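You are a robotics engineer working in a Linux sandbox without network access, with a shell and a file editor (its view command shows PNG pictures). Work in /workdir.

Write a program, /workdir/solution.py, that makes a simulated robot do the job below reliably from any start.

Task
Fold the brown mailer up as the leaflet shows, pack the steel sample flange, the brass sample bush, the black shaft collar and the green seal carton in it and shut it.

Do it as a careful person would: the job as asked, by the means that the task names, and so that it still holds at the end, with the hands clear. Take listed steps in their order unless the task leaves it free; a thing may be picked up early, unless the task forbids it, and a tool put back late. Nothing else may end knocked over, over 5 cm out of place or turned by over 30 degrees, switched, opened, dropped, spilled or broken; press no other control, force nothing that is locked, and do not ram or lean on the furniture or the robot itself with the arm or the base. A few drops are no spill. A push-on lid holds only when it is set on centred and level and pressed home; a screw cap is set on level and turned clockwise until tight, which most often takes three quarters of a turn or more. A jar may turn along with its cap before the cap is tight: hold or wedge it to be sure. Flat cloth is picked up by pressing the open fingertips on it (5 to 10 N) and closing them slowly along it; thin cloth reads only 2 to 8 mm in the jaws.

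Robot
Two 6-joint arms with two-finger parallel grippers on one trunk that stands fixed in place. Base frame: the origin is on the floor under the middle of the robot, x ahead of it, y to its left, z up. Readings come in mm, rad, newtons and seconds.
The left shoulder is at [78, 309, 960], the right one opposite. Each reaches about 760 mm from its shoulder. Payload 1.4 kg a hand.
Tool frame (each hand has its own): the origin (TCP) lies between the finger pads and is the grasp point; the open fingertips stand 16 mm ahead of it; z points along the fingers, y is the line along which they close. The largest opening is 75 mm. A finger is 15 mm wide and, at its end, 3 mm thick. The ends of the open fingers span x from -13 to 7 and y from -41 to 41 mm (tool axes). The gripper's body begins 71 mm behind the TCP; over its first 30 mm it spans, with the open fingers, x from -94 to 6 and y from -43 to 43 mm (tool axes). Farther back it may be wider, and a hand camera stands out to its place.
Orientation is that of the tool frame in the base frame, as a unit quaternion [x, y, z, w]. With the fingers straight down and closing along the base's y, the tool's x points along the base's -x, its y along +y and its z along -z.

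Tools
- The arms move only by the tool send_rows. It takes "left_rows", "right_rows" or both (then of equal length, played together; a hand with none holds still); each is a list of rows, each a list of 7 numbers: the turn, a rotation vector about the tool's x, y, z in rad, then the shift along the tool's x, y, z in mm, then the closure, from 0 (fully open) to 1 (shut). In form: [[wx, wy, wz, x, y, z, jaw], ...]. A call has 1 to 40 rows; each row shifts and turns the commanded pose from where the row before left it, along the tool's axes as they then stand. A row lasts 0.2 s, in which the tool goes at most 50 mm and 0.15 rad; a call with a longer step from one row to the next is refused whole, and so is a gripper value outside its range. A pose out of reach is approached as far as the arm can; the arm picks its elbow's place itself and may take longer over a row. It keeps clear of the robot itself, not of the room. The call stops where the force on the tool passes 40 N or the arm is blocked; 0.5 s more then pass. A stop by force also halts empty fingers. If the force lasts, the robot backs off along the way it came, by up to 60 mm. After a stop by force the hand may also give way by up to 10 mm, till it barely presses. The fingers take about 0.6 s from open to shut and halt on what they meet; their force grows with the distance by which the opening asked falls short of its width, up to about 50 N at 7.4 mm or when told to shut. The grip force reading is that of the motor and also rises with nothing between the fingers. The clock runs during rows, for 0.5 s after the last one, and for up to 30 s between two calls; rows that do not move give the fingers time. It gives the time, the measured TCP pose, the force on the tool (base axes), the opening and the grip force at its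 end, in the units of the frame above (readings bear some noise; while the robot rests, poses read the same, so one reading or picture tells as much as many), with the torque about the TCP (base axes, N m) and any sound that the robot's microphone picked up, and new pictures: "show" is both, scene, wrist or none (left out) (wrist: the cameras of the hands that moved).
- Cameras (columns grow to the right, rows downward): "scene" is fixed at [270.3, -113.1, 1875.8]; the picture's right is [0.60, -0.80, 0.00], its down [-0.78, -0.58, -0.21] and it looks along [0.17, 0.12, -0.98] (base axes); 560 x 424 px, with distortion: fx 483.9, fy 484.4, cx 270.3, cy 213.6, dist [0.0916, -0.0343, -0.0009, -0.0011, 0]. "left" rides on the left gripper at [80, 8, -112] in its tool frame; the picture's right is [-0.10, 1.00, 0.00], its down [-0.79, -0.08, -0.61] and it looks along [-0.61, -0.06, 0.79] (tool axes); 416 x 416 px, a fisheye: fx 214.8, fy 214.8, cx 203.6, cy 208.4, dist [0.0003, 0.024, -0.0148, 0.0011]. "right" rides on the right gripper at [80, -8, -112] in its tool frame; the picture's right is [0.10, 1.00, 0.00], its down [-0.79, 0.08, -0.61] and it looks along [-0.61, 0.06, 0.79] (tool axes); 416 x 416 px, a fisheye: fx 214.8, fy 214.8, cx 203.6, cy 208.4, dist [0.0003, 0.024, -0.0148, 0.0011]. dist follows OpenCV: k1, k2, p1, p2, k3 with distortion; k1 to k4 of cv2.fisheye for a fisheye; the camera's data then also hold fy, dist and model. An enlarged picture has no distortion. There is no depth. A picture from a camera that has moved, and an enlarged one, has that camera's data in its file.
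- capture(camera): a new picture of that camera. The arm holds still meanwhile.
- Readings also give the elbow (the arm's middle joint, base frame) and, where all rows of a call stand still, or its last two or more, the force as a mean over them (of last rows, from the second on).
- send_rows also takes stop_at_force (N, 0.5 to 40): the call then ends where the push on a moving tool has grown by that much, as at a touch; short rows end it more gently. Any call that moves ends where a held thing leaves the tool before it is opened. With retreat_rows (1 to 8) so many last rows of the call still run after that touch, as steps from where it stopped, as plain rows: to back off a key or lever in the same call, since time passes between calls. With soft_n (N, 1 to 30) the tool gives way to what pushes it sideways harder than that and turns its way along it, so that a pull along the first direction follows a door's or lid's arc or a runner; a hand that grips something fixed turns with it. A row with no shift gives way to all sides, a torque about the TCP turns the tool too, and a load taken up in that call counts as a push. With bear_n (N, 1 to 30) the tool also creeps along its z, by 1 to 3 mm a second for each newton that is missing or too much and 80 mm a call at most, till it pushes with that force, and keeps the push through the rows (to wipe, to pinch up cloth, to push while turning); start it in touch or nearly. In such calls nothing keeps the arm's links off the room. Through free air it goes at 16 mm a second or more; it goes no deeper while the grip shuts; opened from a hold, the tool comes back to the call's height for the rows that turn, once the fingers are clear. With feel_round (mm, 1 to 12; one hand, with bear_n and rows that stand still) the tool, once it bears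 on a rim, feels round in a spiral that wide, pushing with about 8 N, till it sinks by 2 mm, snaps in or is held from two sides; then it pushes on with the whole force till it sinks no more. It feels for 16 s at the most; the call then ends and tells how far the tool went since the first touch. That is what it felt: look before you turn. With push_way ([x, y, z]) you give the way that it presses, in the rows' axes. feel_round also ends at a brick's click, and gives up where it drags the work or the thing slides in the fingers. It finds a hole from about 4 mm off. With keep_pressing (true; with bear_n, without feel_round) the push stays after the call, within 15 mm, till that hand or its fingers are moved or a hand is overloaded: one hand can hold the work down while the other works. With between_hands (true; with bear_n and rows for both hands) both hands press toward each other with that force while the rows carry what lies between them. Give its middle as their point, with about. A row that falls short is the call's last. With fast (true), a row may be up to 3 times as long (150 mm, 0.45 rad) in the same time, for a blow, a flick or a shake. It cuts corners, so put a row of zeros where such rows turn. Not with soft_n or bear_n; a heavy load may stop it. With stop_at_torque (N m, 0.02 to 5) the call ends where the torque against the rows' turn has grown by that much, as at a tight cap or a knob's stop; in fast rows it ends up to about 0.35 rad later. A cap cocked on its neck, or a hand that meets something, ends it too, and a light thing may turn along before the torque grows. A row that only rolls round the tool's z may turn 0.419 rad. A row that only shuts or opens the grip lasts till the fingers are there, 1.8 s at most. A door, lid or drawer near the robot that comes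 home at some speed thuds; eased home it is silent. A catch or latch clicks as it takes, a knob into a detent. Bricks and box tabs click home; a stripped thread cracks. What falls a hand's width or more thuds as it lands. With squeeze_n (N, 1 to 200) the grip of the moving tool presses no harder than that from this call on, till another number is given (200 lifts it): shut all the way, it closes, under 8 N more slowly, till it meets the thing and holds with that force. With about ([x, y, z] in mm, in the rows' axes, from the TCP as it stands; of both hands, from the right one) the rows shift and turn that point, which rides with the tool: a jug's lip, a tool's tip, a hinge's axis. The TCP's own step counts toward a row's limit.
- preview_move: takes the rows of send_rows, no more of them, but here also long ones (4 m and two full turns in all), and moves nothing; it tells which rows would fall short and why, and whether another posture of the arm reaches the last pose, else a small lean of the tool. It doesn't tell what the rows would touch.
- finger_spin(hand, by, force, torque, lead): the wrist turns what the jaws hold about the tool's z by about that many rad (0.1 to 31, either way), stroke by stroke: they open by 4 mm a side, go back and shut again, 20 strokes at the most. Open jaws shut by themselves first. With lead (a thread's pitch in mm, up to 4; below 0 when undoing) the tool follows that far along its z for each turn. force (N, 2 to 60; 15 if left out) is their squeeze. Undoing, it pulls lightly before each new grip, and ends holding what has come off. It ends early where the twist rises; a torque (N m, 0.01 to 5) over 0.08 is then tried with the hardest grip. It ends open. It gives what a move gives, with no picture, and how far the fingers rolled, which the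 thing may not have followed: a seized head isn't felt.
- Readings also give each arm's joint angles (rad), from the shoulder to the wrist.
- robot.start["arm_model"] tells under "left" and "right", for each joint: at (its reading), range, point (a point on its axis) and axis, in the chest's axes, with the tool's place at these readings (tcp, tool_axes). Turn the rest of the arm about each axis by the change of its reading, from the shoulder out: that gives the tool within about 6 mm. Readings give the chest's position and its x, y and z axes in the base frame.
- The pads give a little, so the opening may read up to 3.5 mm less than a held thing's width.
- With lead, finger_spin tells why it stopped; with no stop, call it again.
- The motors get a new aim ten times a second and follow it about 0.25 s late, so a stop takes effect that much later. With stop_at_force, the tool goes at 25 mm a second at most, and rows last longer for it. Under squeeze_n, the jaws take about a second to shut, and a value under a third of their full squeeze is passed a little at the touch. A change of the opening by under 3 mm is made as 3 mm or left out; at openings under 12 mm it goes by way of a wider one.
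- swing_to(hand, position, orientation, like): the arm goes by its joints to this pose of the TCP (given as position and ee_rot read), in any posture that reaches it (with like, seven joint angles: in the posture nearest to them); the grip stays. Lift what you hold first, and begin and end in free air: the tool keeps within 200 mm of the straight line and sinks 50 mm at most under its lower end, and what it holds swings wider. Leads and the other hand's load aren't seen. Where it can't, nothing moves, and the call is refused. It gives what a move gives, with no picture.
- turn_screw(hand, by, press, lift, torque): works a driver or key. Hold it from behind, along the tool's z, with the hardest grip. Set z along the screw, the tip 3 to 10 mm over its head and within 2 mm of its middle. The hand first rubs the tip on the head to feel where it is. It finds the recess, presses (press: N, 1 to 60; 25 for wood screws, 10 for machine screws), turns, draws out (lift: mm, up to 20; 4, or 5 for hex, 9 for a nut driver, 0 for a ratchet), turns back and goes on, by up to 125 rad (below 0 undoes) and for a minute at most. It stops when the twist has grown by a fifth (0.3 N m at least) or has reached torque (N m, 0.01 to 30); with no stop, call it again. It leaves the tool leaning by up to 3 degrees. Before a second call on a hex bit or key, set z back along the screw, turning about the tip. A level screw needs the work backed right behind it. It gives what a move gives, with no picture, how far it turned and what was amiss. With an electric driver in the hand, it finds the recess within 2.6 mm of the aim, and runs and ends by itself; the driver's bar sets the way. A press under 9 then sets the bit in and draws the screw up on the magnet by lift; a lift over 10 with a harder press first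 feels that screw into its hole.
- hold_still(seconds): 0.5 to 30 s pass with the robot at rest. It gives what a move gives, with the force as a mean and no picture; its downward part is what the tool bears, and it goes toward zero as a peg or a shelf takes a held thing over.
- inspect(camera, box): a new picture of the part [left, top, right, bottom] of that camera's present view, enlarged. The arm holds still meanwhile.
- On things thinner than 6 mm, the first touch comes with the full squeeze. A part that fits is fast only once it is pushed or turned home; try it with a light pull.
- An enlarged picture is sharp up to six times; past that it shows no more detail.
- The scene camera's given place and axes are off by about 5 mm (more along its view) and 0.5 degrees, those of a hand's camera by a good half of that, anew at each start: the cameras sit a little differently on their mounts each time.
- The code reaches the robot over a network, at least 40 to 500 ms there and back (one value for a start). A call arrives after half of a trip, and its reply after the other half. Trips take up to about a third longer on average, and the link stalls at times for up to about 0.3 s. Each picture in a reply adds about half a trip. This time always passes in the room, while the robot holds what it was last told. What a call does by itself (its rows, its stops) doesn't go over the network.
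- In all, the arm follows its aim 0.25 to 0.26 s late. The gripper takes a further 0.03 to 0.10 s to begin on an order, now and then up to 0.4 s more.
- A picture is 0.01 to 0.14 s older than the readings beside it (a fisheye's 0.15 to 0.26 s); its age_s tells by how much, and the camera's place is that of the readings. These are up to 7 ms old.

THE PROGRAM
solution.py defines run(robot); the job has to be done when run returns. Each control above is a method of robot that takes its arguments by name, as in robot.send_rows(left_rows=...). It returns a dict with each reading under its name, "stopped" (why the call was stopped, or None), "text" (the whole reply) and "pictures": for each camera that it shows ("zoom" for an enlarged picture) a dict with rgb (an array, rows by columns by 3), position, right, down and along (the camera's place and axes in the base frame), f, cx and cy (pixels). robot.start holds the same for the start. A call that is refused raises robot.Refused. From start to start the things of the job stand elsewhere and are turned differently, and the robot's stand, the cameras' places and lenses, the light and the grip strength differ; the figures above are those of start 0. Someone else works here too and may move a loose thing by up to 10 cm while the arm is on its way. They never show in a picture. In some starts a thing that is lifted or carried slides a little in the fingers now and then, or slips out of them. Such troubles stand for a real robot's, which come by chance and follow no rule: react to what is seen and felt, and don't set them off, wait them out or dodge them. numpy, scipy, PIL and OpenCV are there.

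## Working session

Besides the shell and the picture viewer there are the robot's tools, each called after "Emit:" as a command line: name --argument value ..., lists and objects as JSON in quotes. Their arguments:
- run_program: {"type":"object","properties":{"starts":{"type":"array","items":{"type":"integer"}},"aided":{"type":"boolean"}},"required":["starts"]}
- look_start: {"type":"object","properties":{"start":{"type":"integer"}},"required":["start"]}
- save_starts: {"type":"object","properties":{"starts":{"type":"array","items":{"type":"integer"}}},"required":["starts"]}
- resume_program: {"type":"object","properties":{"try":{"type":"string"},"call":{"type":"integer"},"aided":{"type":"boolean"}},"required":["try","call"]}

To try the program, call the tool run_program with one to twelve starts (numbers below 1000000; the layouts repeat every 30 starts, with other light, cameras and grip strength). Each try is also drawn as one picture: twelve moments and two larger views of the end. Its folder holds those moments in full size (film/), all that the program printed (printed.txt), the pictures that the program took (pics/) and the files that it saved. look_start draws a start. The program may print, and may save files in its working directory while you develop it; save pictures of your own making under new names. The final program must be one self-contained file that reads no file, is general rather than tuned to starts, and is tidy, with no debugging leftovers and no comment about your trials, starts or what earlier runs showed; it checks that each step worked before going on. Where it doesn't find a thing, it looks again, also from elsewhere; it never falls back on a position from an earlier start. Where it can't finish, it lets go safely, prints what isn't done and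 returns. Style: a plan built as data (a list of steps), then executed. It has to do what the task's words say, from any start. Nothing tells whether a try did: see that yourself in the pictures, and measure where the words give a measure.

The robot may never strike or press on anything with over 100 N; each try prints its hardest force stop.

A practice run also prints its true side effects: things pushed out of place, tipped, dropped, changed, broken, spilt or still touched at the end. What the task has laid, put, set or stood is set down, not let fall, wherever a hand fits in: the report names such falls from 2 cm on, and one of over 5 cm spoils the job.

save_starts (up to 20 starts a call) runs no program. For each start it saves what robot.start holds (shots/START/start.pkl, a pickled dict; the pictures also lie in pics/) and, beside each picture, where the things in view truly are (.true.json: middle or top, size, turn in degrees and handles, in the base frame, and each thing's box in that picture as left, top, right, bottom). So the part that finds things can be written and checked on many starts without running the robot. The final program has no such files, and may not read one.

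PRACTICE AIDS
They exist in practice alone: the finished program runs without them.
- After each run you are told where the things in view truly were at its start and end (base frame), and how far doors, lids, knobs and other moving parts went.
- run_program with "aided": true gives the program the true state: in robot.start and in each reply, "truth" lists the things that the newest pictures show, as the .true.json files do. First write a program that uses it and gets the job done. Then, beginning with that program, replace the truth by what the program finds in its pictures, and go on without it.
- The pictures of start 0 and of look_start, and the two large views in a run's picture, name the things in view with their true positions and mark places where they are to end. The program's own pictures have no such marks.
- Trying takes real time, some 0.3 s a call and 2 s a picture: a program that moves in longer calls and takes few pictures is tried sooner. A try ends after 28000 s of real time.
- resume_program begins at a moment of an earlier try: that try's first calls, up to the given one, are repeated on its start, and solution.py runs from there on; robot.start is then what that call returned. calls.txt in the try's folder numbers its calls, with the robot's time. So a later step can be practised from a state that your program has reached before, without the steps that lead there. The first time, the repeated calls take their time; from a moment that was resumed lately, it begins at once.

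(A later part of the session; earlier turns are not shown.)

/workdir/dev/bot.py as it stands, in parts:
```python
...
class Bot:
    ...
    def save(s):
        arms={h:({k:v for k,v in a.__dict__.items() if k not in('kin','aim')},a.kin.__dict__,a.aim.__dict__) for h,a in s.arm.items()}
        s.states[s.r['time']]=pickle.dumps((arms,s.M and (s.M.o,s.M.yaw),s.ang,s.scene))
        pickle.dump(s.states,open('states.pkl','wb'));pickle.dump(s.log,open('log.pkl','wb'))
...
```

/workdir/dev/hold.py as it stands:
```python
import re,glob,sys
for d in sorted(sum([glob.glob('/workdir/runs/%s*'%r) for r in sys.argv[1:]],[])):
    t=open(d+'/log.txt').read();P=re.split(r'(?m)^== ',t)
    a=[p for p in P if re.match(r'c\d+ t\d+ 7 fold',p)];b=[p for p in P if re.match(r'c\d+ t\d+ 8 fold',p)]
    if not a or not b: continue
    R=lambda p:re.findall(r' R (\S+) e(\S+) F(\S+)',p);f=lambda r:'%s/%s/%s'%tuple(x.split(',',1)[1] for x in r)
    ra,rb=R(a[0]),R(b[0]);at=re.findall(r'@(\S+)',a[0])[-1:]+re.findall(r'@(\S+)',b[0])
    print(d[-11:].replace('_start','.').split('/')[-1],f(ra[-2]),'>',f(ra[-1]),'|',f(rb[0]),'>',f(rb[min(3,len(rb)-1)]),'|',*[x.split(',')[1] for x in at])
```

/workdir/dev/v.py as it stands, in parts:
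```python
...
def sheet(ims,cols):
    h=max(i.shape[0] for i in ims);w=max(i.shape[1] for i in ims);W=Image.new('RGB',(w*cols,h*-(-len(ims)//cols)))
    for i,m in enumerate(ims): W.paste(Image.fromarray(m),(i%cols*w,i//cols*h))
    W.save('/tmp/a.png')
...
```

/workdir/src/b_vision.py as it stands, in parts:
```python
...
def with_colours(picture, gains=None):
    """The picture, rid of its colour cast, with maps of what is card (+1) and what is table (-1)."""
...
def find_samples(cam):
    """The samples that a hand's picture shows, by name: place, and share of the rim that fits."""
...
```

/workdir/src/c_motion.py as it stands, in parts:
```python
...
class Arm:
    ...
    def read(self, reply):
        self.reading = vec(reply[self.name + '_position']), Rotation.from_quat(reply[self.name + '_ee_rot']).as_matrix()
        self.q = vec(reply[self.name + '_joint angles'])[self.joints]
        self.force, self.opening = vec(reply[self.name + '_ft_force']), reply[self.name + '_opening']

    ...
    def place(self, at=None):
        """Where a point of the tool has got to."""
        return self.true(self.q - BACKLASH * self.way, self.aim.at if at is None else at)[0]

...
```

```bash
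cd /workdir; python3 dev/hold.py 076; awk '/7 fold the front/{f=1} /12 raise/{f=0} f' runs/076_start59/log.txt | cut -c1-150 | head -100
```

```text
076.53 -19,26/-0,-4/-7,9 > -19,23/0,-3/-3,13 | -11,22/5,-4/-4,11 > -15,21/5,-5/-4,12 | -44 -39 -24
076.55 -16,27/3,-2/-5,8 > -14,23/2,-4/-5,12 | -6,22/10,-5/-5,11 > -12,21/9,-6/-1,10 | -39 -24
076.58 -17,28/2,-1/-5,9 > -16,24/1,-4/-4,12 | -8,24/8,-4/-4,11 > -13,23/9,-5/-1,11 | -42 -35 -19
076.59 -19,24/-0,-5/-7,11 > -17,21/2,-3/-5,14 | -10,21/9,-4/-5,13 > -15,19/9,-5/-0,12 | -45 -37 -32
076.60 -20,24/-1,-5/-8,12 > -17,22/3,-2/-3,13 | -15,21/5,-3/-5,13 > -15,20/5,-4/-2,13 | -48 -46 -27
076.64 -21,25/-3,-4/-8,12 > -19,23/2,-2/-3,14 | -12,23/9,-2/-3,11 > -16,23/9,-2/-1,12 | -53 -47 -30
076.67 -20,25/-1,-5/-7,12 > -17,23/2,-2/-3,13 | -14,22/4,-3/-5,12 > -14,21/4,-4/-3,13 | -30
076.70 -15,29/3,-1/-5,9 > -13,25/2,-4/-4,11 | -6,24/10,-5/-4,10 > -11,23/9,-6/-1,12 | -45 -36 -21
076.71 -19,25/-1,-4/-6,10 > -18,22/2,-3/-4,14 | -11,21/9,-4/-3,10 > -15,21/9,-4/-1,12 | -47 -39 -23
076.75 -18,26/1,-4/-7,10 > -17,22/1,-3/-5,13 | -12,22/7,-4/-5,10 > -16,21/7,-4/-2,13 | -37 -32 -22
076.97 -19,26/-1,-4/-6,10 > -17,22/2,-4/-4,14 | -13,22/6,-4/-4,12 > -15,21/6,-4/-2,11 | -41 -22
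== c145 t281 7 fold the front wall up
c146 L 25,32,84 e0,0,1 F-2,1,0
c147 L 24,32,14 e-1,-0,-0 F-0,-0,2
c148 L 21,34,-2 e-4,2,-5 F-2,3,20
c149 R 26,-114,71 e1,2,1 F-2,-0,1
c150 R 26,-115,14 e1,1,0 F2,1,0
c151 R 23,-116,-1 e-2,0,-1 F1,1,4
c152 R 23,-105,-1 e-0,1,0 F-2,-12,4 L 22,32,-1 e-3,-0,-4 F-1,6,18
c153 R 22,-84,43 e-0,-9,-6 F-2,-12,6 L 22,32,-1 e-3,-0,-4 F-0,5,18 fw=50
c154 R 22,-131,52 e-0,-2,-1 F3,-0,-1 L 21,34,-2 e-4,2,-5 F1,2,18 fw=21
c155 R 24,-151,60 e-1,-1,-0 F-1,-0,1
c156 R 22,-128,12 e-3,0,0 F-1,1,1
c157 R 22,-101,3 e-3,2,-1 F2,-0,-1
c158 R 24,-80,36 e-1,0,2 F-1,-4,-2 L 22,32,0 e-3,0,-3 F1,4,20 bw=3 fw=49 @407,-45,1,3
c159 R 22,-48,41 e-3,1,-4 F1,-5,-0 L 23,32,-0 e-2,0,-3 F0,2,16 bw=0 fw=98 @407,-45,1,0
c160 R 20,-21,29 e-5,-2,-1 F-3,-6,6 L 22,33,-1 e-3,1,-4 F0,2,18 rfe=-4 fw=137 lfe=-4
c161 R 19,-19,24 e-6,-0,-5 F-1,-7,11 L 22,32,-0 e-3,0,-3 F1,4,18 rfe=-18 fw=143 lfe=-18
c162 R 19,-17,21 e0,2,-3 F1,-5,14 L 21,31,52 e-1,-1,2 F-1,1,-1 rfe=-30 fw=149 lfe=-30
c163 L 10,200,90 e-0,-0,-0 F2,-0,-1
   look c165 err 1,1,0.5 fw 150(149) rfe 6(-30) lfe 7(-30)
== c165 t319 8 fold the back wall up
c166 L 10,268,69 e-0,0,-1 F-2,0,-0
c167 L 9,267,13 e-1,-0,-1 F-1,1,1 rfe=-32 lfe=-32
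c168 L 7,267,-1 e-3,-0,-1 F2,0,5
c169 L 7,264,-1 e-1,6,0 F1,8,5 R 16,-10,21 e-2,9,-4 F1,-5,13 rfe=-35 lfe=-35 @403,-37,1,0
c170 L 6,246,80 e-0,-0,-1 F-1,6,1 R 15,-10,20 e-3,9,-4 F-0,-5,13 rfe=-38 bw=12 lid=14 lfe=-38 fl=5
c171 L 6,213,124 e-1,-7,-3 F-2,4,0 R 15,-10,20 e-3,9,-4 F2,-4,12 lid=35
c172 L 4,284,135 e-2,1,2 F1,-1,0 bw=-0 lid=9 fl=0
c173 L 9,300,69 e-1,0,-1 F-2,-2,0
   look c175 err -0,-1,0.5 rfe 10(-39) lfe 10(-39) bw -1(-0) lid 9(9) fl -0(0)
c176 L 6,299,67 e-4,-1,-3 F1,-0,-1
c177 L 9,228,9 e-1,3,-1 F-0,2,-1 rfe=-40 lid=16 lfe=-40
c178 L 9,150,147 e-1,0,-0 F-1,1,-2 R 21,-15,19 e-3,9,-5 F1,-0,12 bw=34 fw=152 lid=33 fl=3
c179 R 21,-14,19 e-3,10,-5 F2,-1,12 bw=92 lid=30
c180 L 8,130,25 e-2,0,-1 F1,0,1 rfe=-43 bw=41 lid=15 lfe=-43
c181 L 9,64,44 e-1,-6,4 F-0,2,-1 R 21,-14,19 e-3,10,-5 F1,-2,12 bw=78
c182 L 9,42,44 e-1,-1,-0 F0,4,-0 R 21,-14,20 e-2,10,-5 F1,-2,11 bw=106
c183 L 7,25,30 e-3,6,0 F-2,7,6 R 21,-13,19 e-3,11,-5 F1,-2,12 rfe=-46 bw=134 lid=-4 lfe=-46 fl=0
c184 L 7,24,30 e-3,5,1 F-1,7,7 R 21,-13,19 e-3,11,-5 F1,-2,12
c185 L 6,23,24 e-4,6,-3 F-1,7,17 rbe=-7 bw=140 lid=-13 lbe=-7
c187 L 5,186,86 e-1,1,1 F0,-0,-2 rfe=-53 bw=84 fw=155 lid=-1 lfe=-53 lbe=-16
c188 R 21,-184,84 e0,1,-1 F-3,2,1 rfe=-29 fw=93 lfe=-29 lbe=-5 @399,-32,1,0
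   look c191 err 1,1,0.3 fw 75(93) rfe -14(-29) lfe -12(-29) bw 84(82) lid -3(-1)
== c191 t383 9 turn the mailer
c193 L -109,-54,129 e1,1,-1 F-3,3,-1 op30
c194 L -68,-54,84 e-1,1,1 F2,-2,0 op30
c195 L -55,-51,36 e-2,1,0 F-2,2,1 op30
c196 L -54,-53,36 e-1,-0,1 F-1,1,1 op2 bw=82 fw=87 @399,-30,0,0
c197 L -54,85,34 e-1,-0,-1 F-0,0,2 op2 @397,0,-90,0
   look c200 err -0,0,0.5
== c200 t407 10 fold the right ears in
c201 L -59,-56,34 e-6,-3,-1 F3,0,16 op2 lo=6 @395,0,-90,6
   look c203 err -4,-1,-0.8 fw 87(87)
c204 R 191,4,140 e1,4,0 F-1,-2,1
c205 R 175,84,65 e2,0,-1 F-1,-2,1
c206 R 117,76,13 e-1,-4,-3 F1,0,-1
c207 R 123,50,18 e1,9,0 F3,5,-1 rbe=1 @390,-2,-94,6
c208 R 109,35,22 e4,12,3 F3,5,-1 rbe=40 @386,-1,-95,5
c209 R 67,29,40 e-15,1,14 F1,-1,-2 rbe=135 bw=75 @391,3,-91,5
c210 R 61,45,23 e-3,-0,1 F0,-2,2 rbe=172 bw=72
c212 R 126,11,45 e0,-2,-0 F0,0,-1 rbe=100
c213 R 169,-81,73 e-0,1,0 F0,1,-1
c214 R 117,-89,17 e2,-12,-6 F3,-4,3 rfe=-48 lo=4 @395,10,-89,3
c215 R 126,-45,18 e8,-0,-6 F2,-1,1 rfe=4 @398,15,-88,3
c216 R 102,-25,23 e-2,2,-2 F3,-1,0 rfe=50
c217 R 87,-40,15 e5,-16,-7 F5,-1,1 ro=-3 rfe=62
c218 R 77,-50,8 e13,-12,-10 F6,2,-2 rfe=69 @398,19,-89,1
c220 R 125,-13,47 e-1,-0,1 F-1,-1,0 rfe=38
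c221 R 125,-10,131 e-1,2,1 F-0,2,-1
   look c224 err -0,-0,0.7 rfe 82(38) bw 74(72) rbe 86(100)
== c224 t456 11 fold the left ears in
c225 L -56,-55,33 e-2,-0,2 F-0,0,-1 op24 lo=0
c226 L -89,-57,107 e1,-1,0 F0,-0,-1 op24
c227 L -90,-57,131 e-1,-0,1 F0,-1,-0 op24
   look c230 err -0,1,-0.1 fw 88(87) rfe 82(38) rbe 87(100)
c231 R 76,-56,112 e-0,-1,-2 F1,0,1 op30 ro=1
c232 R 75,-57,78 e-1,-2,-1 F1,-1,2 op30
c233 R 52,-55,34 e-1,-3,-2 F1,-1,1 op30
c234 R 52,-55,34 e-1,-2,-1 F1,-2,0 op2 @396,18,-90,0
c235 R 54,-56,32 e1,-3,-4 F3,-2,17 op2
   look c237 err 1,-0,0.6 fw 89(88) rfe 82(38) rbe 90(100)
c238 L -191,-1,139 e-1,-1,-1 F1,-2,0
c239 L -175,83,64 e-2,-1,-2 F2,-2,0
c240 L -118,77,15 e0,-3,-1 F-0,2,-1
c241 L -122,38,17 e0,-3,-1 F-0,1,1 lbe=40
c242 L -104,19,19 e1,-4,-0 F-2,1,1 lbe=79
c243 L -83,25,25 e-1,-4,-2 F-2,1,-2 bw=81 lbe=111
c244 L -63,50,26 e1,4,4 F-0,-1,-1 bw=66 lbe=160
c246 L -126,11,45 e-0,-2,-0 F1,1,-3 lbe=93
c247 L -169,-81,74 e-0,1,1 F-0,1,-0
c248 L -114,-80,19 e1,-2,-3 F-2,-2,2 lfe=-23
c249 L -117,-43,23 e1,2,-1 F0,-4,1 lfe=28
c250 L -104,-27,24 e0,-1,-0 F-2,-2,1 lfe=74
c251 L -80,-26,22 e2,-2,1 F-2,0,1 lfe=125
c252 L -68,-37,17 e-3,1,-1 F-2,3,-0 lfe=161
c254 L -127,-13,46 e-1,-0,-1 F-1,0,-1 lfe=94
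c255 L -127,-12,130 e-2,0,-0 F0,1,-2
   look c258 err 0,1,0.5 rfe 82(38) lfe 82(94) bw 66(66)
```

```bash
cd /workdir && ls runs/076_start56/pics | tail -30 | tr '\n' ' '; grep -n '' runs/076_start56/calls.txt | sed -n '95,125p' | cut -c1-120; grep '==' runs/076_start56/log.txt | head -14; grep -n 'def find_samples' -B75 -A45 src/b_vision.py
```

```text
181_left.json 181_left.png 187_left.json 187_left.png 189_left.json 189_left.png 191_left.json 191_left.png 193_left.json 193_left.png 196_left.json 196_left.png 198_left.json 198_left.png 200_left.json 200_left.png 206_left.json 206_left.png 208_left.json 208_left.png 210_left.json 210_left.png 212_left.json 212_left.png 215_left.json 215_left.png 217_left.json 217_left.png 219_left.json 219_left.png 95:95 185.7 s send_rows
96:96 185.8 s capture
97:97 189.6 s send_rows
98:98 189.8 s capture
99:99 194.1 s send_rows
100:100 194.3 s capture
101:101 195.4 s send_rows
102:102 199.9 s send_rows
103:103 204.2 s send_rows
104:104 208.7 s send_rows
105:105 208.9 s capture
106:106 210.2 s send_rows
107:107 210.4 s capture
108:108 212.8 s send_rows
109:109 213.0 s capture
110:110 215.6 s send_rows
111:111 215.7 s capture
112:112 218.0 s send_rows
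113:113 218.2 s capture
114:114 221.9 s send_rows
115:115 222.2 s capture
116:116 226.4 s send_rows
117:117 226.7 s capture
118:118 227.7 s send_rows
119:119 232.3 s send_rows
120:120 236.6 s send_rows
121:121 241.1 s send_rows
122:122 241.3 s capture
123:123 242.6 s send_rows
124:124 242.8 s capture
125:125 245.1 s send_rows
== c0 t0 0 find the mailer
== c3 t3 1 calibrate the right hand
== c22 t46 2 calibrate the left hand
== c41 t90 3 bring both hands to one frame
== c41 t90 4 clear the right of the table
== c64 t132 4 stand clear
== c68 t140 4 clear the right of the table
== c85 t173 5 clear the left of the table
== c100 t194 5 stand clear
== c102 t200 5 clear the left of the table
== c117 t226 5 stand clear
== c119 t232 5 clear the left of the table
== c134 t259 5 stand clear
== c136 t264 5 clear the left of the table
217-
218-
219-FLANGE, BUSH, COLLAR, CARTON = 'steel sample flange', 'brass sample bush', 'black shaft collar', 'green seal carton'
220-Sample = namedtuple('Sample', 'radius grip_width grip_height shape')
221-SAMPLES = {FLANGE: Sample(24, 30, 13, vec(ring(24, 5) + ring(14, 19))),
222-           BUSH: Sample(17, 34, 13.5, vec(ring(17, 0) + ring(17, 20))),
223-           COLLAR: Sample(20, 40, 12.5, vec(ring(20, 0) + ring(20, 18))),
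224-           CARTON: Sample(32, 56, 13, vec([(u, v, z) for u in (-28, 28) for v in (-19, 19) for z in (0, 19)]))}
225-
226-
227-def ground_point(cam, pixel, z):
228-    """The point at height z that a pixel shows."""
229-    p = vec(*cam['position'][:2], z) + cam['along'] * (1, 1, 0) * 100
230-    for _ in range(12):
231-        here = project(cam, p)
232-        step = np.linalg.lstsq((project(cam, p + np.eye(3)[:2]) - here).T, pixel - here, rcond=None)[0]
233-        p[:2] += step * min(1, 150 / (norm(step) + 1e-9))
234-    return p
235-
236-
237-def name_by_colour(colours, table):
238-    hue = np.log(colours[:, [0, 2]] / colours[:, [1]])
239-    if np.mean((hue[:, 0] < -.25) & (hue[:, 1] < -.18)) > .1:
240-        return CARTON
241-    if np.mean((hue[:, 0] > -.05) & (hue[:, 1] < -.55)) > .25:
242-        return BUSH
243-    return COLLAR if np.percentile(colours[:, 1], 75) < .7 * table[1] else FLANGE
244-
245-
246-def rim_of(points):
247-    """Evenly spread places round the convex hull of some pixels, as weights of those pixels, and the outward normals."""
248-    corners = np.eye(len(points))[cv2.convexHull(points.astype(np.float32), returnPoints=False)[:, 0]]
249-    sides = np.roll(corners, -1, 0) - corners
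250-    length = np.linalg.norm(sides @ points, axis=1) + 1e-9
251-    along = (np.arange(48) + .5) / 48 * length.sum()
252-    i = np.searchsorted(np.cumsum(length), along)
253-    way = sides[i] / length[i, None]
254-    return corners[i] + way * (along - np.cumsum(length)[i] + length[i])[:, None], (way @ points)[:, ::-1] * (1, -1)
255-
256-
257-def colour_steps(cam, pixel, normal, reach):
258-    """How far along each normal a thing's colour gives way to its ground's, and whether it clearly does."""
259-    t = np.arange(-reach - 1, reach + 1.1, .25)
260-    where = (pixel[:, None] + normal[:, None] * t[:, None]).transpose(2, 0, 1)[::-1]
261-    colour = np.stack([map_coordinates(cam['smooth'][..., k], where, order=1) for k in range(3)], -1)
262-    odd = np.minimum(np.linalg.norm(colour - colour[:, -1:], axis=2), 110)
263-    step = odd[:, :-8] - odd[:, 8:]
264-    return t[4:-4][step.argmax(1)], step.max(1) > 14
265-
266-
267-def fit_sample(cam, name, place, blob):
268-    """Slides a sample's shape onto a blob, then onto the edges. Gives its place and the share of its rim that fits."""
269-    x = vec(*place.o[:2], place.yaw)
270-
271-    def pixels(x):
272-        return project(cam, Frame(x[:2], x[2]).point(SAMPLES[name].shape))
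273-    for reach in (24, 15, 9, 6, 3, 2, 2):
274-        here = pixels(x)
275-        if reach < 6:
276-            rim, normal = rim_of(here)
277-            ahead, seen = colour_steps(cam, rim @ here, normal, reach)
278-        else:
279-            normal = vec(ring(1, 0))[:, :2]
280-            rim = np.eye(len(here))[(here @ normal.T).argmax(0)]
281-            ahead, seen = (blob @ normal.T).max(0) - (here @ normal.T).max(0), True
282-        slope = np.stack([(rim @ (pixels(x + .3 * e) - here) * normal).sum(1) / .3 for e in np.eye(3)], 1)
283-        slope, d = np.c_[slope, np.ones(len(slope))], np.zeros(4)
284-        for _ in range(5):
285-            weight = seen / (1 + ((ahead - slope @ d) / (reach / 3)) ** 2)
286-            info = slope.T @ (slope * weight[:, None]) + np.diag([.02, .02, .002, 5])
287-            d = np.linalg.solve(info, slope.T @ (weight * ahead))
288-        x += np.clip(d[:3], -25, 25) * (1, 1, name == CARTON)
289-    return Frame(x[:2], wrap(2 * x[2]) / 2), float(np.mean(seen & (np.abs(ahead - slope @ d) < 1.2)))
290-
291-
292:def find_samples(cam):
293-    """The samples that a hand's picture shows, by name: place, and share of the rim that fits."""
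294-    rgb, card, found = cam['smooth'], cam['sign'] > 0, {}
295-    ahead = rgb[:190][cam['sign'][:190] < 0]
296-    if len(ahead) < 500:
297-        return found
298-    table = np.median(ahead, 0)
299-    blue = (np.ptp(np.log(rgb / table), axis=2) < .2) & (rgb[..., 2] > .5 * table[2])
300-    weight = cv2.blur(blue.astype(np.float32), (61, 61))[..., None] + 1e-3
301-    shade = np.log(rgb * weight / (cv2.blur(rgb * blue[..., None], (61, 61)) + 1e-3 * table))
302-    other = (np.ptp(shade, axis=2) > .22) | (shade[..., 2] < -.6) | (shade[..., 0] > .3)
303-    if card.sum() > 5000:
304-        hue = np.log(rgb[..., [0, 2]] / rgb[..., [1]])
305-        other &= np.linalg.norm(hue - np.median(hue[card], 0), axis=2) > .17
306-    disc = cv2.getStructuringElement(cv2.MORPH_ELLIPSE, (5, 5))
307-    solid = cv2.morphologyEx(other.astype(np.uint8), cv2.MORPH_OPEN, disc)
308-    for contour in cv2.findContours(solid, cv2.RETR_LIST, cv2.CHAIN_APPROX_NONE)[0]:
309-        if not 40 < -cv2.contourArea(contour, True) < 9000:
310-            continue
311-        inside = cv2.fillConvexPoly(np.zeros_like(solid), cv2.convexHull(contour), 1)
312-        around = cv2.dilate(inside, np.ones((9, 9))) > cv2.dilate(inside, np.ones((3, 3)))
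313-        centre = ground_point(cam, (contour[:, 0].min(0) + contour[:, 0].max(0)) / 2, TABLE + 10)
314-        in_range = 240 < centre[0] < 850 and abs(centre[1]) < 620 and norm(centre - cam['position']) < 480
315-        if not in_range or np.mean((~other | card)[around]) < .6:
316-            continue
317-        name = name_by_colour(rgb[inside > 0], table)
318-        for yaw in range(0, 180, 45) if name == CARTON else (0,):
319-            place, fits = fit_sample(cam, name, Frame(centre, yaw), contour[:, 0])
320-            if fits > found.get(name, (None, .62))[1]:
321-                found[name] = place, fits
322-    return found
```

```bash
cd /workdir && ls runs/076_start56/pics | grep png | sed -n '20,45p' | tr '\n' ' '; grep -n 'def with_colours' -B22 -A22 src/b_vision.py; python3 - <<'E'
from PIL import Image
import glob
f=sorted(glob.glob('/workdir/runs/076_start56/pics/*left.png'))
f=[x for x in f if 88<int(x.split('/')[-1][:3])<125][:6]
print(f)
im=Image.new('RGB',(416*3,416*2))
for i,x in enumerate(f): im.paste(Image.open(x),(416*(i%3),416*(i//3)))
im.save('/workdir/dev/o.png')
E
```

```text
047_left.png 049_left.png 052_scene.png 055_right.png 058_right.png 061_right.png 075_right.png 090_right.png 092_right.png 094_right.png 110_left.png 112_left.png 114_left.png 116_left.png 118_left.png 121_left.png 123_left.png 129_left.png 131_left.png 134_left.png 136_left.png 138_left.png 141_left.png 143_left.png 149_left.png 151_left.png 19-    return np.stack([x * cam['f'] + cam['cx'], y * cam.get('fy', cam['f']) + cam['cy']], -1)
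20-
21-
22-def moved_camera(cam, shift, R):
23-    turned = {k: R @ cam[k] for k in ('right', 'down', 'along', 'axes') if k in cam}
24-    return {**cam, **turned, 'position': cam['position'] + shift}
25-
26-
27-def blurred(picture):
28-    return cv2.GaussianBlur(picture['rgb'].astype(np.float32), (0, 0), .7) + 6
29-
30-
31-def colour_gains(picture):
32-    """Gains that undo a camera's colour cast, from a picture that shows both the card and the far bluer table."""
33-    rgb = blurred(picture)
34-    bright = rgb[rgb.max(2) > 110]
35-    warmth = np.log(bright[:, 0] / bright[:, 2])
36-    level = max(np.arange(-.1, .8, .02), key=lambda w: np.mean(abs(warmth - w) < .06) * np.mean(abs(warmth - w + .79) < .08))
37-    card = bright[abs(warmth - level) < .06]
38-    return np.exp((.11, 0, -.31)) / np.median(card / card[:, [1]], 0) if len(card) else np.ones(3)
39-
40-
41:def with_colours(picture, gains=None):
42-    """The picture, rid of its colour cast, with maps of what is card (+1) and what is table (-1)."""
43-    gains = colour_gains(picture) if gains is None else gains
44-    rgb = blurred(picture) * gains.astype(np.float32)
45-    warmth = np.log(rgb[..., 0] / rgb[..., 2])
46-    card = (warmth > .2) & (rgb[..., 0] > 45)
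47-    table = (warmth < -.3) & (rgb[..., 2] > 60) | (warmth < .02) & (rgb[..., 2] > 115)
48-    cam = {k: vec(v) if k in ('position', 'right', 'down', 'along') else v for k, v in picture.items()}
49-    return {**cam, 'gains': gains, 'smooth': rgb, 'red less blue': rgb[..., 0] - rgb[..., 2],
50-            'sign': card.astype(np.float32) - table}
51-
52-
53-def edge_samples(outline):
54-    """A ring of points round a panel, and points with tangents along its plain edges."""
55-    ring, points, tangents = [], [], []
56-    for a, b in zip(outline, np.roll(outline, -1, 0)):
57-        n = max(1, int(norm(b - a) / 5))
58-        ring += [a + (b - a) * t for t in np.arange(5) / 5]
59-        points += [a + (b - a) * (i + .5) / n for i in range(n)]
60-        tangents += [unit(b - a)] * n
61-    ring, points, tangents = [np.c_[x, np.zeros(len(x))] for x in (ring, points, tangents)]
62-    u, v = np.abs(points[:, 0]), points[:, 1]
63-    notch, tab = (u < 14) & (v < -108), (u > 212) & (np.abs(v) < 13)
['/workdir/runs/076_start56/pics/110_left.png', '/workdir/runs/076_start56/pics/112_left.png', '/workdir/runs/076_start56/pics/114_left.png', '/workdir/runs/076_start56/pics/116_left.png', '/workdir/runs/076_start56/pics/118_left.png', '/workdir/runs/076_start56/pics/121_left.png']
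```

View /workdir/dev/o.png

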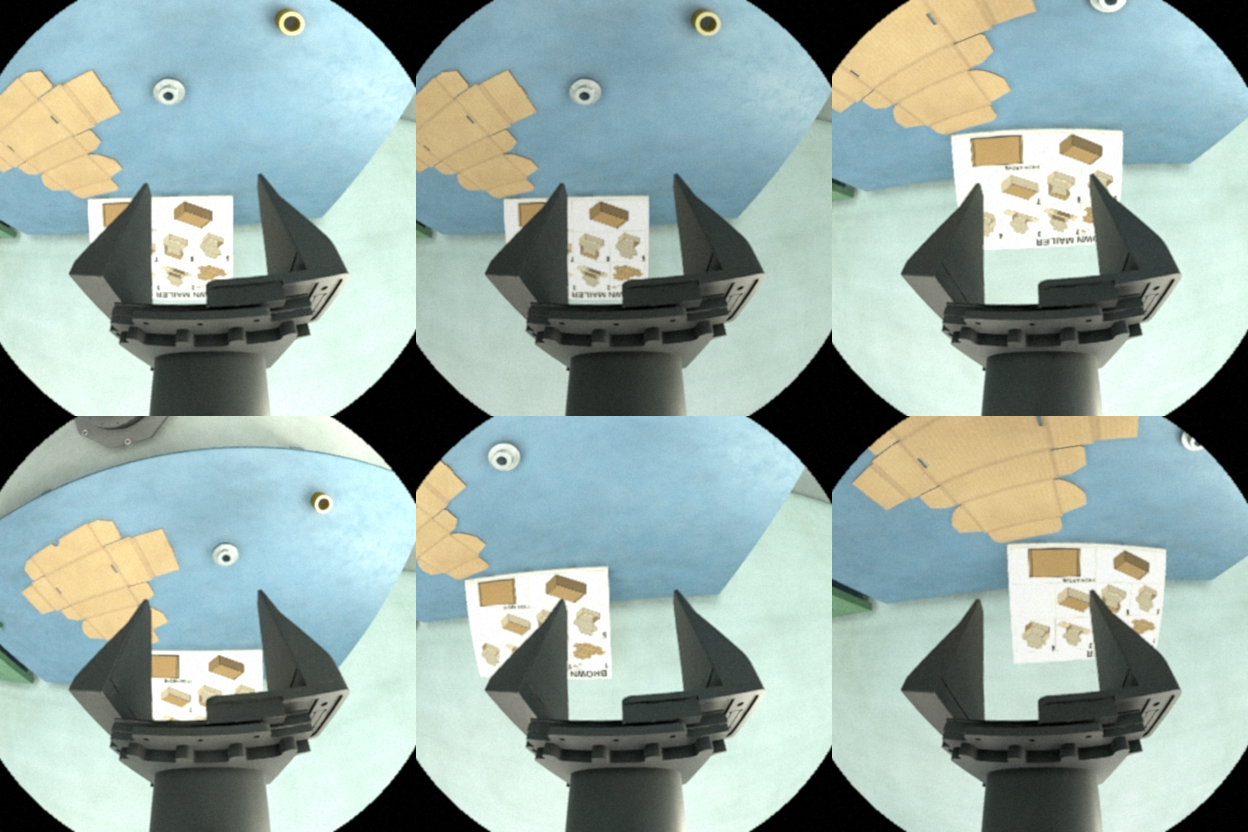

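```bash
cd /workdir && sed -n 1,40p dev/fs.py; cat runs/076_start56/pics/116_left.json | cut -c1-600; cat dev/lib.py | head -40
```

```text
# score distribution of find_samples on /tmp/ds.pkl
exec(open('/workdir/dev/v.py').read())
from multiprocessing import Pool
DS=pickle.load(open('/tmp/ds.pkl','rb'));G=pickle.load(open('/tmp/G.pkl','rb'))
src=open('/workdir/src/b_vision.py').read();exec(re.sub(r'\(None, \.\d+\)','(None, .2)',src[src.index('def find_samples'):]))
def one(i):
    d=DS[i];cam=with_colours(d['cam'],G[d['run'],d['s']]);r=find_samples(cam);o=[]
    for n,(pl,f) in r.items():
        e=min([norm(pl.o[:2]-vec(t)) for t in d['T'].get(n,[])],default=999);o.append((i,n,f,e,norm(pl.o-cam['position']),pl.o[:2]))
    return o
I=[i for i,d in enumerate(DS) if d['kind']=='find' and d['run'][:3] in('059','060')]
R=sum(Pool(2).map(one,I),[]);pickle.dump(R,open('/tmp/R.pkl','wb'))
for n in SAMPLES:
    for nm,sel in(('near',lambda r:r[4]<260 and r[3]<14),('far',lambda r:r[4]>=260 and r[3]<14),('false',lambda r:r[3]>=14)):
        v=[r for r in R if r[1]==n and sel(r)]
        if v: print(n,nm,len(v),(np.percentile([r[2] for r in v],[0,3,10,50,90,97,100])*100).round(),'err',np.percentile([r[3] for r in v],[50,90]))
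    print('   low true',*['%s/%s %.2f;'%(DS[r[0]]['run'][1:].replace('_start','_'),DS[r[0]]['f'],r[2]) for r in sorted(R,key=lambda r:r[2]) if r[1]==n and r[3]<14 and r[2]<.72][:14])
    print('   high false',*['%s/%s %.2f e%.0f;'%(DS[r[0]]['run'][1:].replace('_start','_'),DS[r[0]]['f'],r[2],r[3]) for r in sorted(R,key=lambda r:-r[2]) if r[1]==n and r[3]>=14 and r[2]>.5][:10])
{"position": [238.8, 305.7, 1064.9], "right": [0.0859, 0.9958, -0.0307], "down": [0.5943, -0.0265, 0.8038], "along": [0.7996, -0.0873, -0.5941], "f": 214.8, "cx": 203.6, "cy": 208.4, "fy": 214.8, "dist": [0.0003, 0.024, -0.0148, 0.0011], "model": "fisheye", "age_s": 0.21}
import numpy as np, cv2, time
from scipy.spatial.transform import Rotation as Rot
from PIL import Image
np.set_printoptions(precision=1, suppress=True, linewidth=200)
A=lambda *v: np.array(v[0] if len(v)==1 else v,float)
def unit(v): v=A(v); return v/np.linalg.norm(v)
def rot(axis,deg): return Rot.from_rotvec(unit(axis)*np.radians(deg)).as_matrix()
X_,Y_,Z_=np.eye(3)
def frame(z,x):
    z=unit(z); x=A(x); x=unit(x-z*(x@z)); return np.column_stack([x,np.cross(z,x),z])
DOWN=frame([0,0,-1],[-1,0,0])
class Kin:
    def __init__(s,model,chest):
        k=[i for i,a in enumerate(model['axis']) if np.linalg.norm(a)>.5]; s.k=k
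        s.q0=A(model['at'])[k]; s.lim=A(model['range'])[k]
        s.pt=A(model['point'])[k]+chest; s.ax=np.array([unit(a) for a in A(model['axis'])[k]])
        s.p0=A(model['tcp'])+chest; s.R0=Rot.from_matrix(A(model['tool_axes']).T).as_matrix()
    def fk(s,q,full=False):
        R=np.eye(3);t=np.zeros(3);P=[];W=[]
        for a,p,d in zip(s.ax,s.pt,q-s.q0):
            P.append(R@p+t);W.append(R@a)
            K=np.array([[0,-a[2],a[1]],[a[2],0,-a[0]],[-a[1],a[0],0]])
            r=np.eye(3)+np.sin(d)*K+(1-np.cos(d))*K@K
            t=t+R@(p-r@p);R=R@r
        p=R@s.p0+t;R=R@s.R0
        if not full: return p,R
        P=np.array(P);W=np.array(W)
        return p,R,np.vstack([np.cross(W,p-P).T,W.T]),P
    def ik(s,p,R,q=None,clip=True):
        q=(s.q0 if q is None else q).copy()
        for i in range(60):
            a,b,J,_=s.fk(q,True)
            e=np.r_[p-a,200*Rot.from_matrix(R@b.T).as_rotvec()];J[3:]*=200
            if np.linalg.norm(e)<.05:break
            d=J.T@np.linalg.solve(J@J.T+25*np.eye(6),e)
            q=q+d*min(1,.4/np.abs(d).max())
            if clip:q=np.clip(q,s.lim[:,0],s.lim[:,1])
        return q,np.linalg.norm(e)
    def margin(s,q): return np.minimum(q-s.lim[:,0],s.lim[:,1]-q)
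```

```bash
cd /workdir && cat dev/v.py | head -30; cat dev/ds.py; ls -la /tmp/ds.pkl /tmp/G.pkl
```

```text
import sys,json,glob,pickle,time
from PIL import Image
for f in sorted(glob.glob('/workdir/src/*.py')): exec(open(f).read())
np.set_printoptions(precision=1,suppress=True,linewidth=200)
def n3(v): return ','.join('%.0f'%x for x in v)
def start(s): return pickle.load(open(f'/workdir/shots/{s}/start.pkl','rb')),json.load(open(f'/workdir/shots/{s}/pics/000_scene.true.json'))['things']
def true_mf(truth):
    m=[x for x in truth if x['name']=='brown mailer'][0];return Frame(m['centre'],m['yaw'])
def overlay(cam,box,folds,S=2):
    im=cv2.resize(cam['rgb'],None,fx=S,fy=S,interpolation=cv2.INTER_CUBIC)
    for c in silhouette(cam,box,folds)[2]: cv2.circle(im,tuple(np.round((c+.5)*S-.5).astype(int).tolist()),1,(255,0,0),-1)
    return im
def sheet(ims,cols):
    h=max(i.shape[0] for i in ims);w=max(i.shape[1] for i in ims);W=Image.new('RGB',(w*cols,h*-(-len(ims)//cols)))
    for i,m in enumerate(ims): W.paste(Image.fromarray(m),(i%cols*w,i//cols*h))
    W.save('/tmp/a.png')
def looks(run): return pickle.load(open(glob.glob(f'/workdir/runs/{run}*/looks.pkl')[0],'rb'))
def relook(L,**kw):
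    c,cams,before,doubt,ang,tb,res=L;job=Job.__new__(Job);job.box=Frame(*before[:2]);job.folds=dict(before[2]);cs=dict(zip((1,-1),map(with_colours,cams)))
    class H: picture=staticmethod(lambda s:cs[s])
    job.hands=H;out=job.look(doubt,**kw);return job,out
# builds /tmp/ds.pkl: hand pictures of past runs with corrected cameras and the samples' true places (calibrated frame)
exec(open('/workdir/dev/v.py').read())
import os
def load(f):
    j=json.load(open(f[:-4]+'.json'));j['rgb']=np.array(Image.open(f).convert('RGB'));return {k:vec(v) if k in('position','right','down','along') else v for k,v in j.items()}
out=[]
for d in sorted(sum([glob.glob('/workdir/runs/%s*'%r) for r in sys.argv[1:]],[])):
    if not os.path.exists(d+'/looks.pkl'): continue
    S=[pickle.loads(v) for k,v in sorted(pickle.load(open(d+'/states.pkl','rb')).items())];L=pickle.load(open(d+'/looks.pkl','rb'))
    A={}
    for s,x in S[-1][0].items(): a=A[s]=Arm.__new__(Arm);a.__dict__.update(x)
    W0=Frame(*S[-1][7],0);T={}
    for st in S:
        for n,x in st[8].items(): T.setdefault(n,set()).add(tuple(np.round(W0.point(*x['centre'][:2],0)[:2]).tolist()))
    lk={tuple(c['rgb'][100:103,200].ravel()) for l in L for c in l[1]};cnt={1:0,-1:0}
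    for f in sorted(glob.glob(d+'/pics/*t.png')):
        if '/000_' in f: continue
        s=1 if 'right' in f else -1;c0=L[0][1][s<0];cam=load(f);cnt[s]+=1
        M=np.column_stack([c0[k] for k in('right','down','along')]);tool=c0['axes'].T@M
        R=np.column_stack([cam[k] for k in('right','down','along')])@tool.T;R=Rotation.from_matrix(R).as_matrix();p=cam['position']-R@c0['mount']
        q=A[s].solve(p,R,flaws=np.zeros(15))[0]
        cam=A[s].corrected({**cam,'q':q,'mount':c0['mount'],'axes':R})
        out.append(dict(run=d.split('/')[-1],f=f.split('/')[-1][:-4],s=s,kind='cal' if cnt[s]<=8 else 'look' if tuple(cam['rgb'][100:103,200].ravel()) in lk else 'find',cam=cam,T=T))
pickle.dump(out,open('/tmp/ds.pkl','wb'));print(len(out))
-rw-r--r-- 1 agent agent       3044 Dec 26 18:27 /tmp/G.pkl
-rw-r--r-- 1 agent agent 1037639843 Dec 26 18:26 /tmp/ds.pkl
```

```bash
cd /workdir && cat > dev/f1.py <<'E'
exec(open('/workdir/dev/v.py').read())
d='/workdir/runs/076_start56'
S=[pickle.loads(v) for k,v in sorted(pickle.load(open(d+'/states.pkl','rb')).items())]
g=S[-1][0][-1]['gains'];print('gains',g*100,'flaws',S[-1][0][-1]['flaws'])
def load(f):
    j=json.load(open(f[:-4]+'.json'));j['rgb']=np.array(Image.open(f).convert('RGB'));return j
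src=open('/workdir/src/b_vision.py').read();s=src[src.index('def find_samples'):]
s=s.replace("        if not in_range or","        print('  blob',contour[:,0].mean(0),-cv2.contourArea(contour,True),centre,in_range,np.mean((~other|card)[around]).round(2))\n        if not in_range or")
s=s.replace("            if fits > found","            print('     ',name,place.o,fits)\n            if fits > found").replace("    disc =","    global OT;OT=other\n    disc =")
exec(s);ims=[]
for n in(110,112,116):
    cam=with_colours(load(d+'/pics/%d_left.png'%n),g);print(n);find_samples(cam)
    ims+=[cv2.resize(x[:130,240:370],None,fx=3,fy=3,interpolation=cv2.INTER_NEAREST) for x in(cam['rgb'],np.repeat(OT[...,None],3,2).astype(np.uint8)*255)]
sheet(ims[::2]+ims[1::2],3)
E
python3 dev/f1.py
```

```text
gains [ 97.9 100.  100.3] flaws [ 0.4 -0.1  0.3  3.1  3.  -1.1  4.5 -1.6 -5.  -3.8  0.5  1.5  0.2  0.   0. ]
110
  blob [168.9  91.4] 562.0 [475.9 322.  730. ] True 1.0
      steel sample flange [480.2 321.3 720. ] 1.0
  blob [289.5  22. ] 42.0 [365.4 492.2 730. ] True 1.0
      black shaft collar [372.2 506.5 720. ] 0.2916666666666667
  blob [387.7  27.7] 2979.5 [365.5 627.8 730. ] False 1.0
  blob [25.1 23.4] 2370.0 [321.5 161.1 730. ] True 1.0
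      black shaft collar [287.  205.9 720. ] 0.20833333333333334
112
  blob [168.9  91.4] 556.0 [475.9 321.4 730. ] True 1.0
      steel sample flange [480.6 320.7 720. ] 1.0
  blob [289.5  22. ] 41.0 [365.3 491.5 730. ] True 1.0
      black shaft collar [374.2 506.  720. ] 0.22916666666666666
  blob [387.8  27.7] 2990.0 [365.3 627.  730. ] False 1.0
  blob [25.1 23.4] 2368.0 [321.6 160.4 730. ] True 1.0
      black shaft collar [286.6 205.6 720. ] 0.20833333333333334
116
  blob [388.9 387.8] 2840.0 [1886.3 1177.   730. ] False 1.0
  blob [ 12.3 251.8] 651.0 [1030.3 -892.4  730. ] False 1.0
  blob [225.2 138.3] 366.5 [471.6 315.3 730. ] True 1.0
      steel sample flange [476.8 316.1 720. ] 1.0
```

View /tmp/a.png

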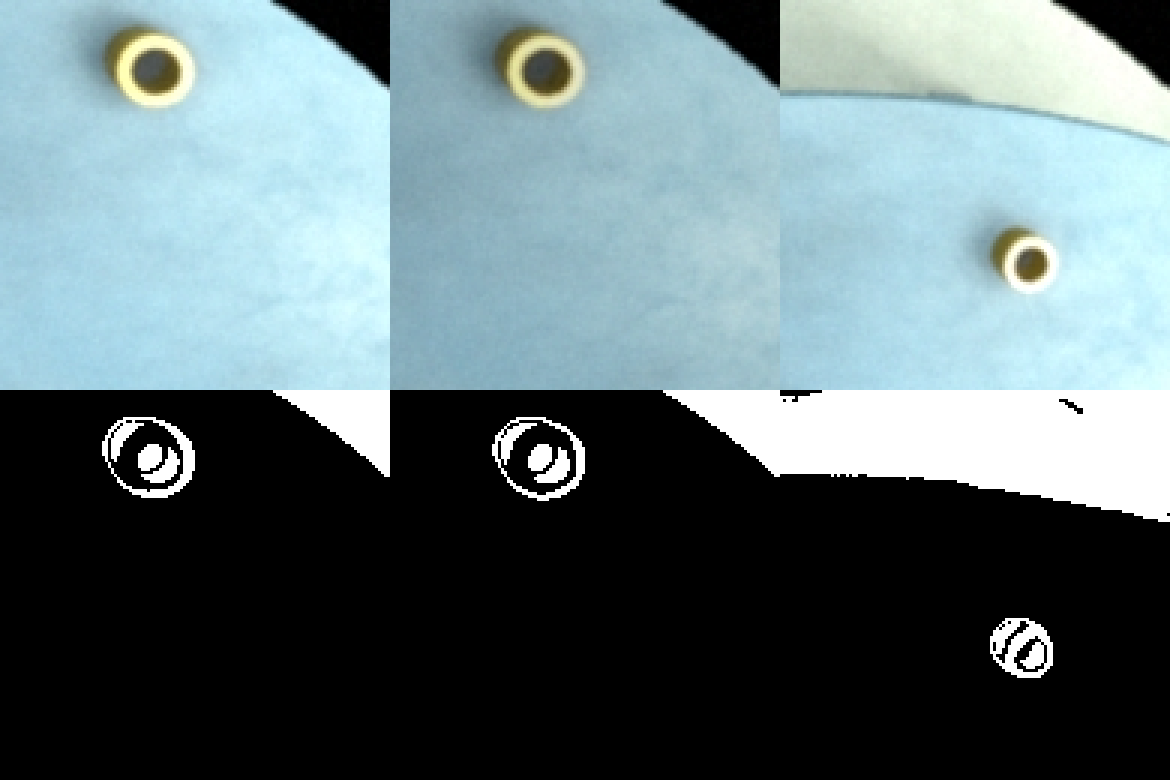

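```bash
cd /workdir && python3 - <<'E'
import re,glob
for d in sorted(glob.glob('runs/07[236]_*')):
    t=open(d+'/log.txt').read();P=re.split(r'(?m)^== ',t)
    a=[p for p in P if re.match(r'c\d+ t\d+ 10 fold',p)]
    if not a: continue
    pre=''.join(P[:P.index(a[0])]);e=re.findall(r'rfe=(-?\d+)',pre)[-1:]
    L=a[0].split('\n');tl=re.findall(r'@\S+,(\d+)',a[0]);i=[k for k,l in enumerate(L) if re.search(r' R 1\d\d,-[78]\d,[12]\d ',l)]
    print(d[5:].replace('_start','.'),'ear',*e,'tilt',max(map(int,tl),default=0),'|',L[1].split(' ',2)[2][:28],'|',L[i[0]].split(' ',2)[2][:44] if i else '','| end',re.findall(r'rfe=(-?\d+)',a[0])[-1:],re.findall(r'rbe=(-?\d+)',a[0])[-1:])
E
```

```text
072.31 ear -6 tilt 3 | -56,-56,32 e-3,-3,-4 F3,1,10 | 115,-79,21 e0,-1,-2 F1,-0,2 | end ['94'] ['97']
072.32 ear -1 tilt 2 | -56,-55,31 e-3,-2,-4 F3,1,14 | 114,-78,22 e-0,0,-0 F1,-1,1 | end ['94'] ['96']
072.42 ear -1 tilt 3 | -56,-56,31 e-3,-3,-5 F3,1,12 | 115,-79,22 e1,-1,-1 F1,-0,1 | end ['94'] ['80']
072.43 ear -1 tilt 3 | -54,-55,35 e-1,-2,-1 F4,2,12 | 113,-76,22 e-2,2,-1 F1,-1,1 | end ['94'] ['82']
072.44 ear -1 tilt 3 | -57,-56,32 e-4,-3,-3 F3,1,14 | 115,-78,22 e1,-0,-0 F2,-1,2 | end ['94'] ['81']
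072.45 ear -1 tilt 3 | -57,-55,32 e-4,-3,-3 F3,1,11 | 113,-80,21 e-1,-2,-2 F1,-2,1 | end ['94'] ['77']
072.46 ear -1 tilt 3 | -57,-57,34 e-4,-4,-1 F2,-0,1 | 115,-79,22 e1,-1,-0 F1,-0,0 | end ['94'] ['80']
072.47 ear -1 tilt 2 | -55,-55,33 e-2,-3,-2 F3,1,12 | 115,-79,23 e1,-1,1 F1,-1,1 | end ['94'] ['82']
072.48 ear -1 tilt 3 | -56,-58,31 e-3,-5,-4 F2,-1,1 | 115,-78,22 e0,-0,-1 F0,0,1 | end ['94'] ['82']
072.51 ear -1 tilt 2 | -56,-55,33 e-3,-2,-2 F4,2,12 | 114,-77,22 e-0,0,-1 F1,-1,1 | end ['94'] ['97']
073.33 ear -1 tilt 3 | -58,-56,30 e-5,-3,-5 F4,1,11 | 113,-78,22 e-1,-0,-1 F1,-1,0 | end ['94'] ['80']
073.35 ear -11 tilt 3 | -58,-56,33 e-5,-3,-2 F4,2,11 | 112,-79,23 e-2,-1,1 F1,-1,1 | end ['95'] ['82']
073.36 ear -1 tilt 3 | -56,-54,33 e-3,-2,-2 F4,1,12 | 114,-78,22 e0,-0,-0 F1,-2,2 | end ['94'] ['82']
073.38 ear -1 tilt 3 | -56,-56,33 e-3,-4,-3 F3,-1,8 | 114,-77,22 e-0,1,-0 F1,-2,2 | end ['94'] ['81']
073.39 ear -1 tilt 1 | -53,-55,33 e0,-3,-2 F3,0,14  | 113,-77,22 e-1,1,-0 F-0,-2,1 | end ['94'] ['97']
073.41 ear -3 tilt 0 | -55,-56,30 e-2,-3,-6 F2,-0,1 | 115,-77,23 e1,1,0 F1,0,-0 | end ['94'] ['96']
073.49 ear -1 tilt 3 | -53,-54,34 e-0,-1,-2 F4,2,11 | 115,-77,22 e1,1,-1 F1,-1,1 | end ['94'] ['78']
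073.50 ear -1 tilt 3 | -53,-54,34 e-0,-2,-1 F4,1,12 | 114,-79,21 e-0,-1,-2 F1,-1,2 | end ['94'] ['100']
073.52 ear -1 tilt 3 | -60,-55,32 e-7,-2,-4 F4,1,14 | 115,-78,23 e0,-0,-0 F1,-1,1 | end ['94'] ['83']
073.84 ear -1 tilt 3 | -58,-56,31 e-5,-3,-4 F4,0,13 | 115,-77,23 e1,1,0 F1,-2,1 | end ['93'] ['82']
073.87 ear -9 tilt 3 | -63,-59,29 e-10,-7,-7 F3,0,1 | 113,-80,23 e-1,-2,1 F1,-2,1 | end ['94'] ['96']
076.53 ear -14 tilt 5 | -57,-55,32 e-4,-3,-3 F4,1,9  | 116,-77,21 e1,1,-2 F-0,-1,0 | end ['85'] ['73']
076.55 ear -13 tilt 3 | -55,-57,31 e-2,-4,-4 F4,0,11 | 113,-73,24 e-1,5,1 F1,1,1 | end ['94'] ['79']
076.58 ear -14 tilt 6 | -57,-55,33 e-4,-3,-3 F2,0,12 | 114,-77,23 e-1,1,0 F1,-2,1 lo=3 | end ['93'] ['75']
076.59 ear -29 tilt 6 | -59,-56,34 e-6,-3,-1 F3,0,16 | 117,-89,17 e2,-12,-6 F3,-4,3 rfe=-48 lo=4 @3 | end ['38'] ['100']
076.60 ear -19 tilt 2 | -56,-54,34 e-3,-2,-2 F2,-0,1 | 114,-79,21 e-0,-1,-1 F1,-0,1 rfe=-12 | end ['94'] ['99']
076.64 ear -13 tilt 3 | -57,-57,31 e-4,-5,-5 F4,1,9  | 113,-78,23 e-1,0,1 F-0,0,1 | end ['94'] ['81']
076.67 ear -20 tilt 6 | -56,-55,34 e-3,-2,-2 F4,-0,1 | 114,-78,23 e-0,-0,0 F0,-1,1 | end ['92'] ['100']
076.70 ear -14 tilt 3 | -57,-57,32 e-4,-4,-4 F4,1,10 | 115,-79,21 e1,-1,-2 F1,-1,1 | end ['94'] ['96']
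076.71 ear -13 tilt 3 | -55,-56,32 e-2,-3,-3 F5,1,10 | 113,-77,22 e-1,1,-0 F1,-1,1 | end ['94'] ['97']
076.75 ear -14 tilt 2 | -55,-55,32 e-2,-2,-4 F5,1,13 | 114,-80,22 e-0,-3,-1 F1,-2,2 | end ['94'] ['78']
076.97 ear -13 tilt 4 | -53,-55,34 e-0,-2,-2 F3,1,11 | 115,-78,23 e1,0,0 F1,-1,2 | end ['94'] ['80']
```

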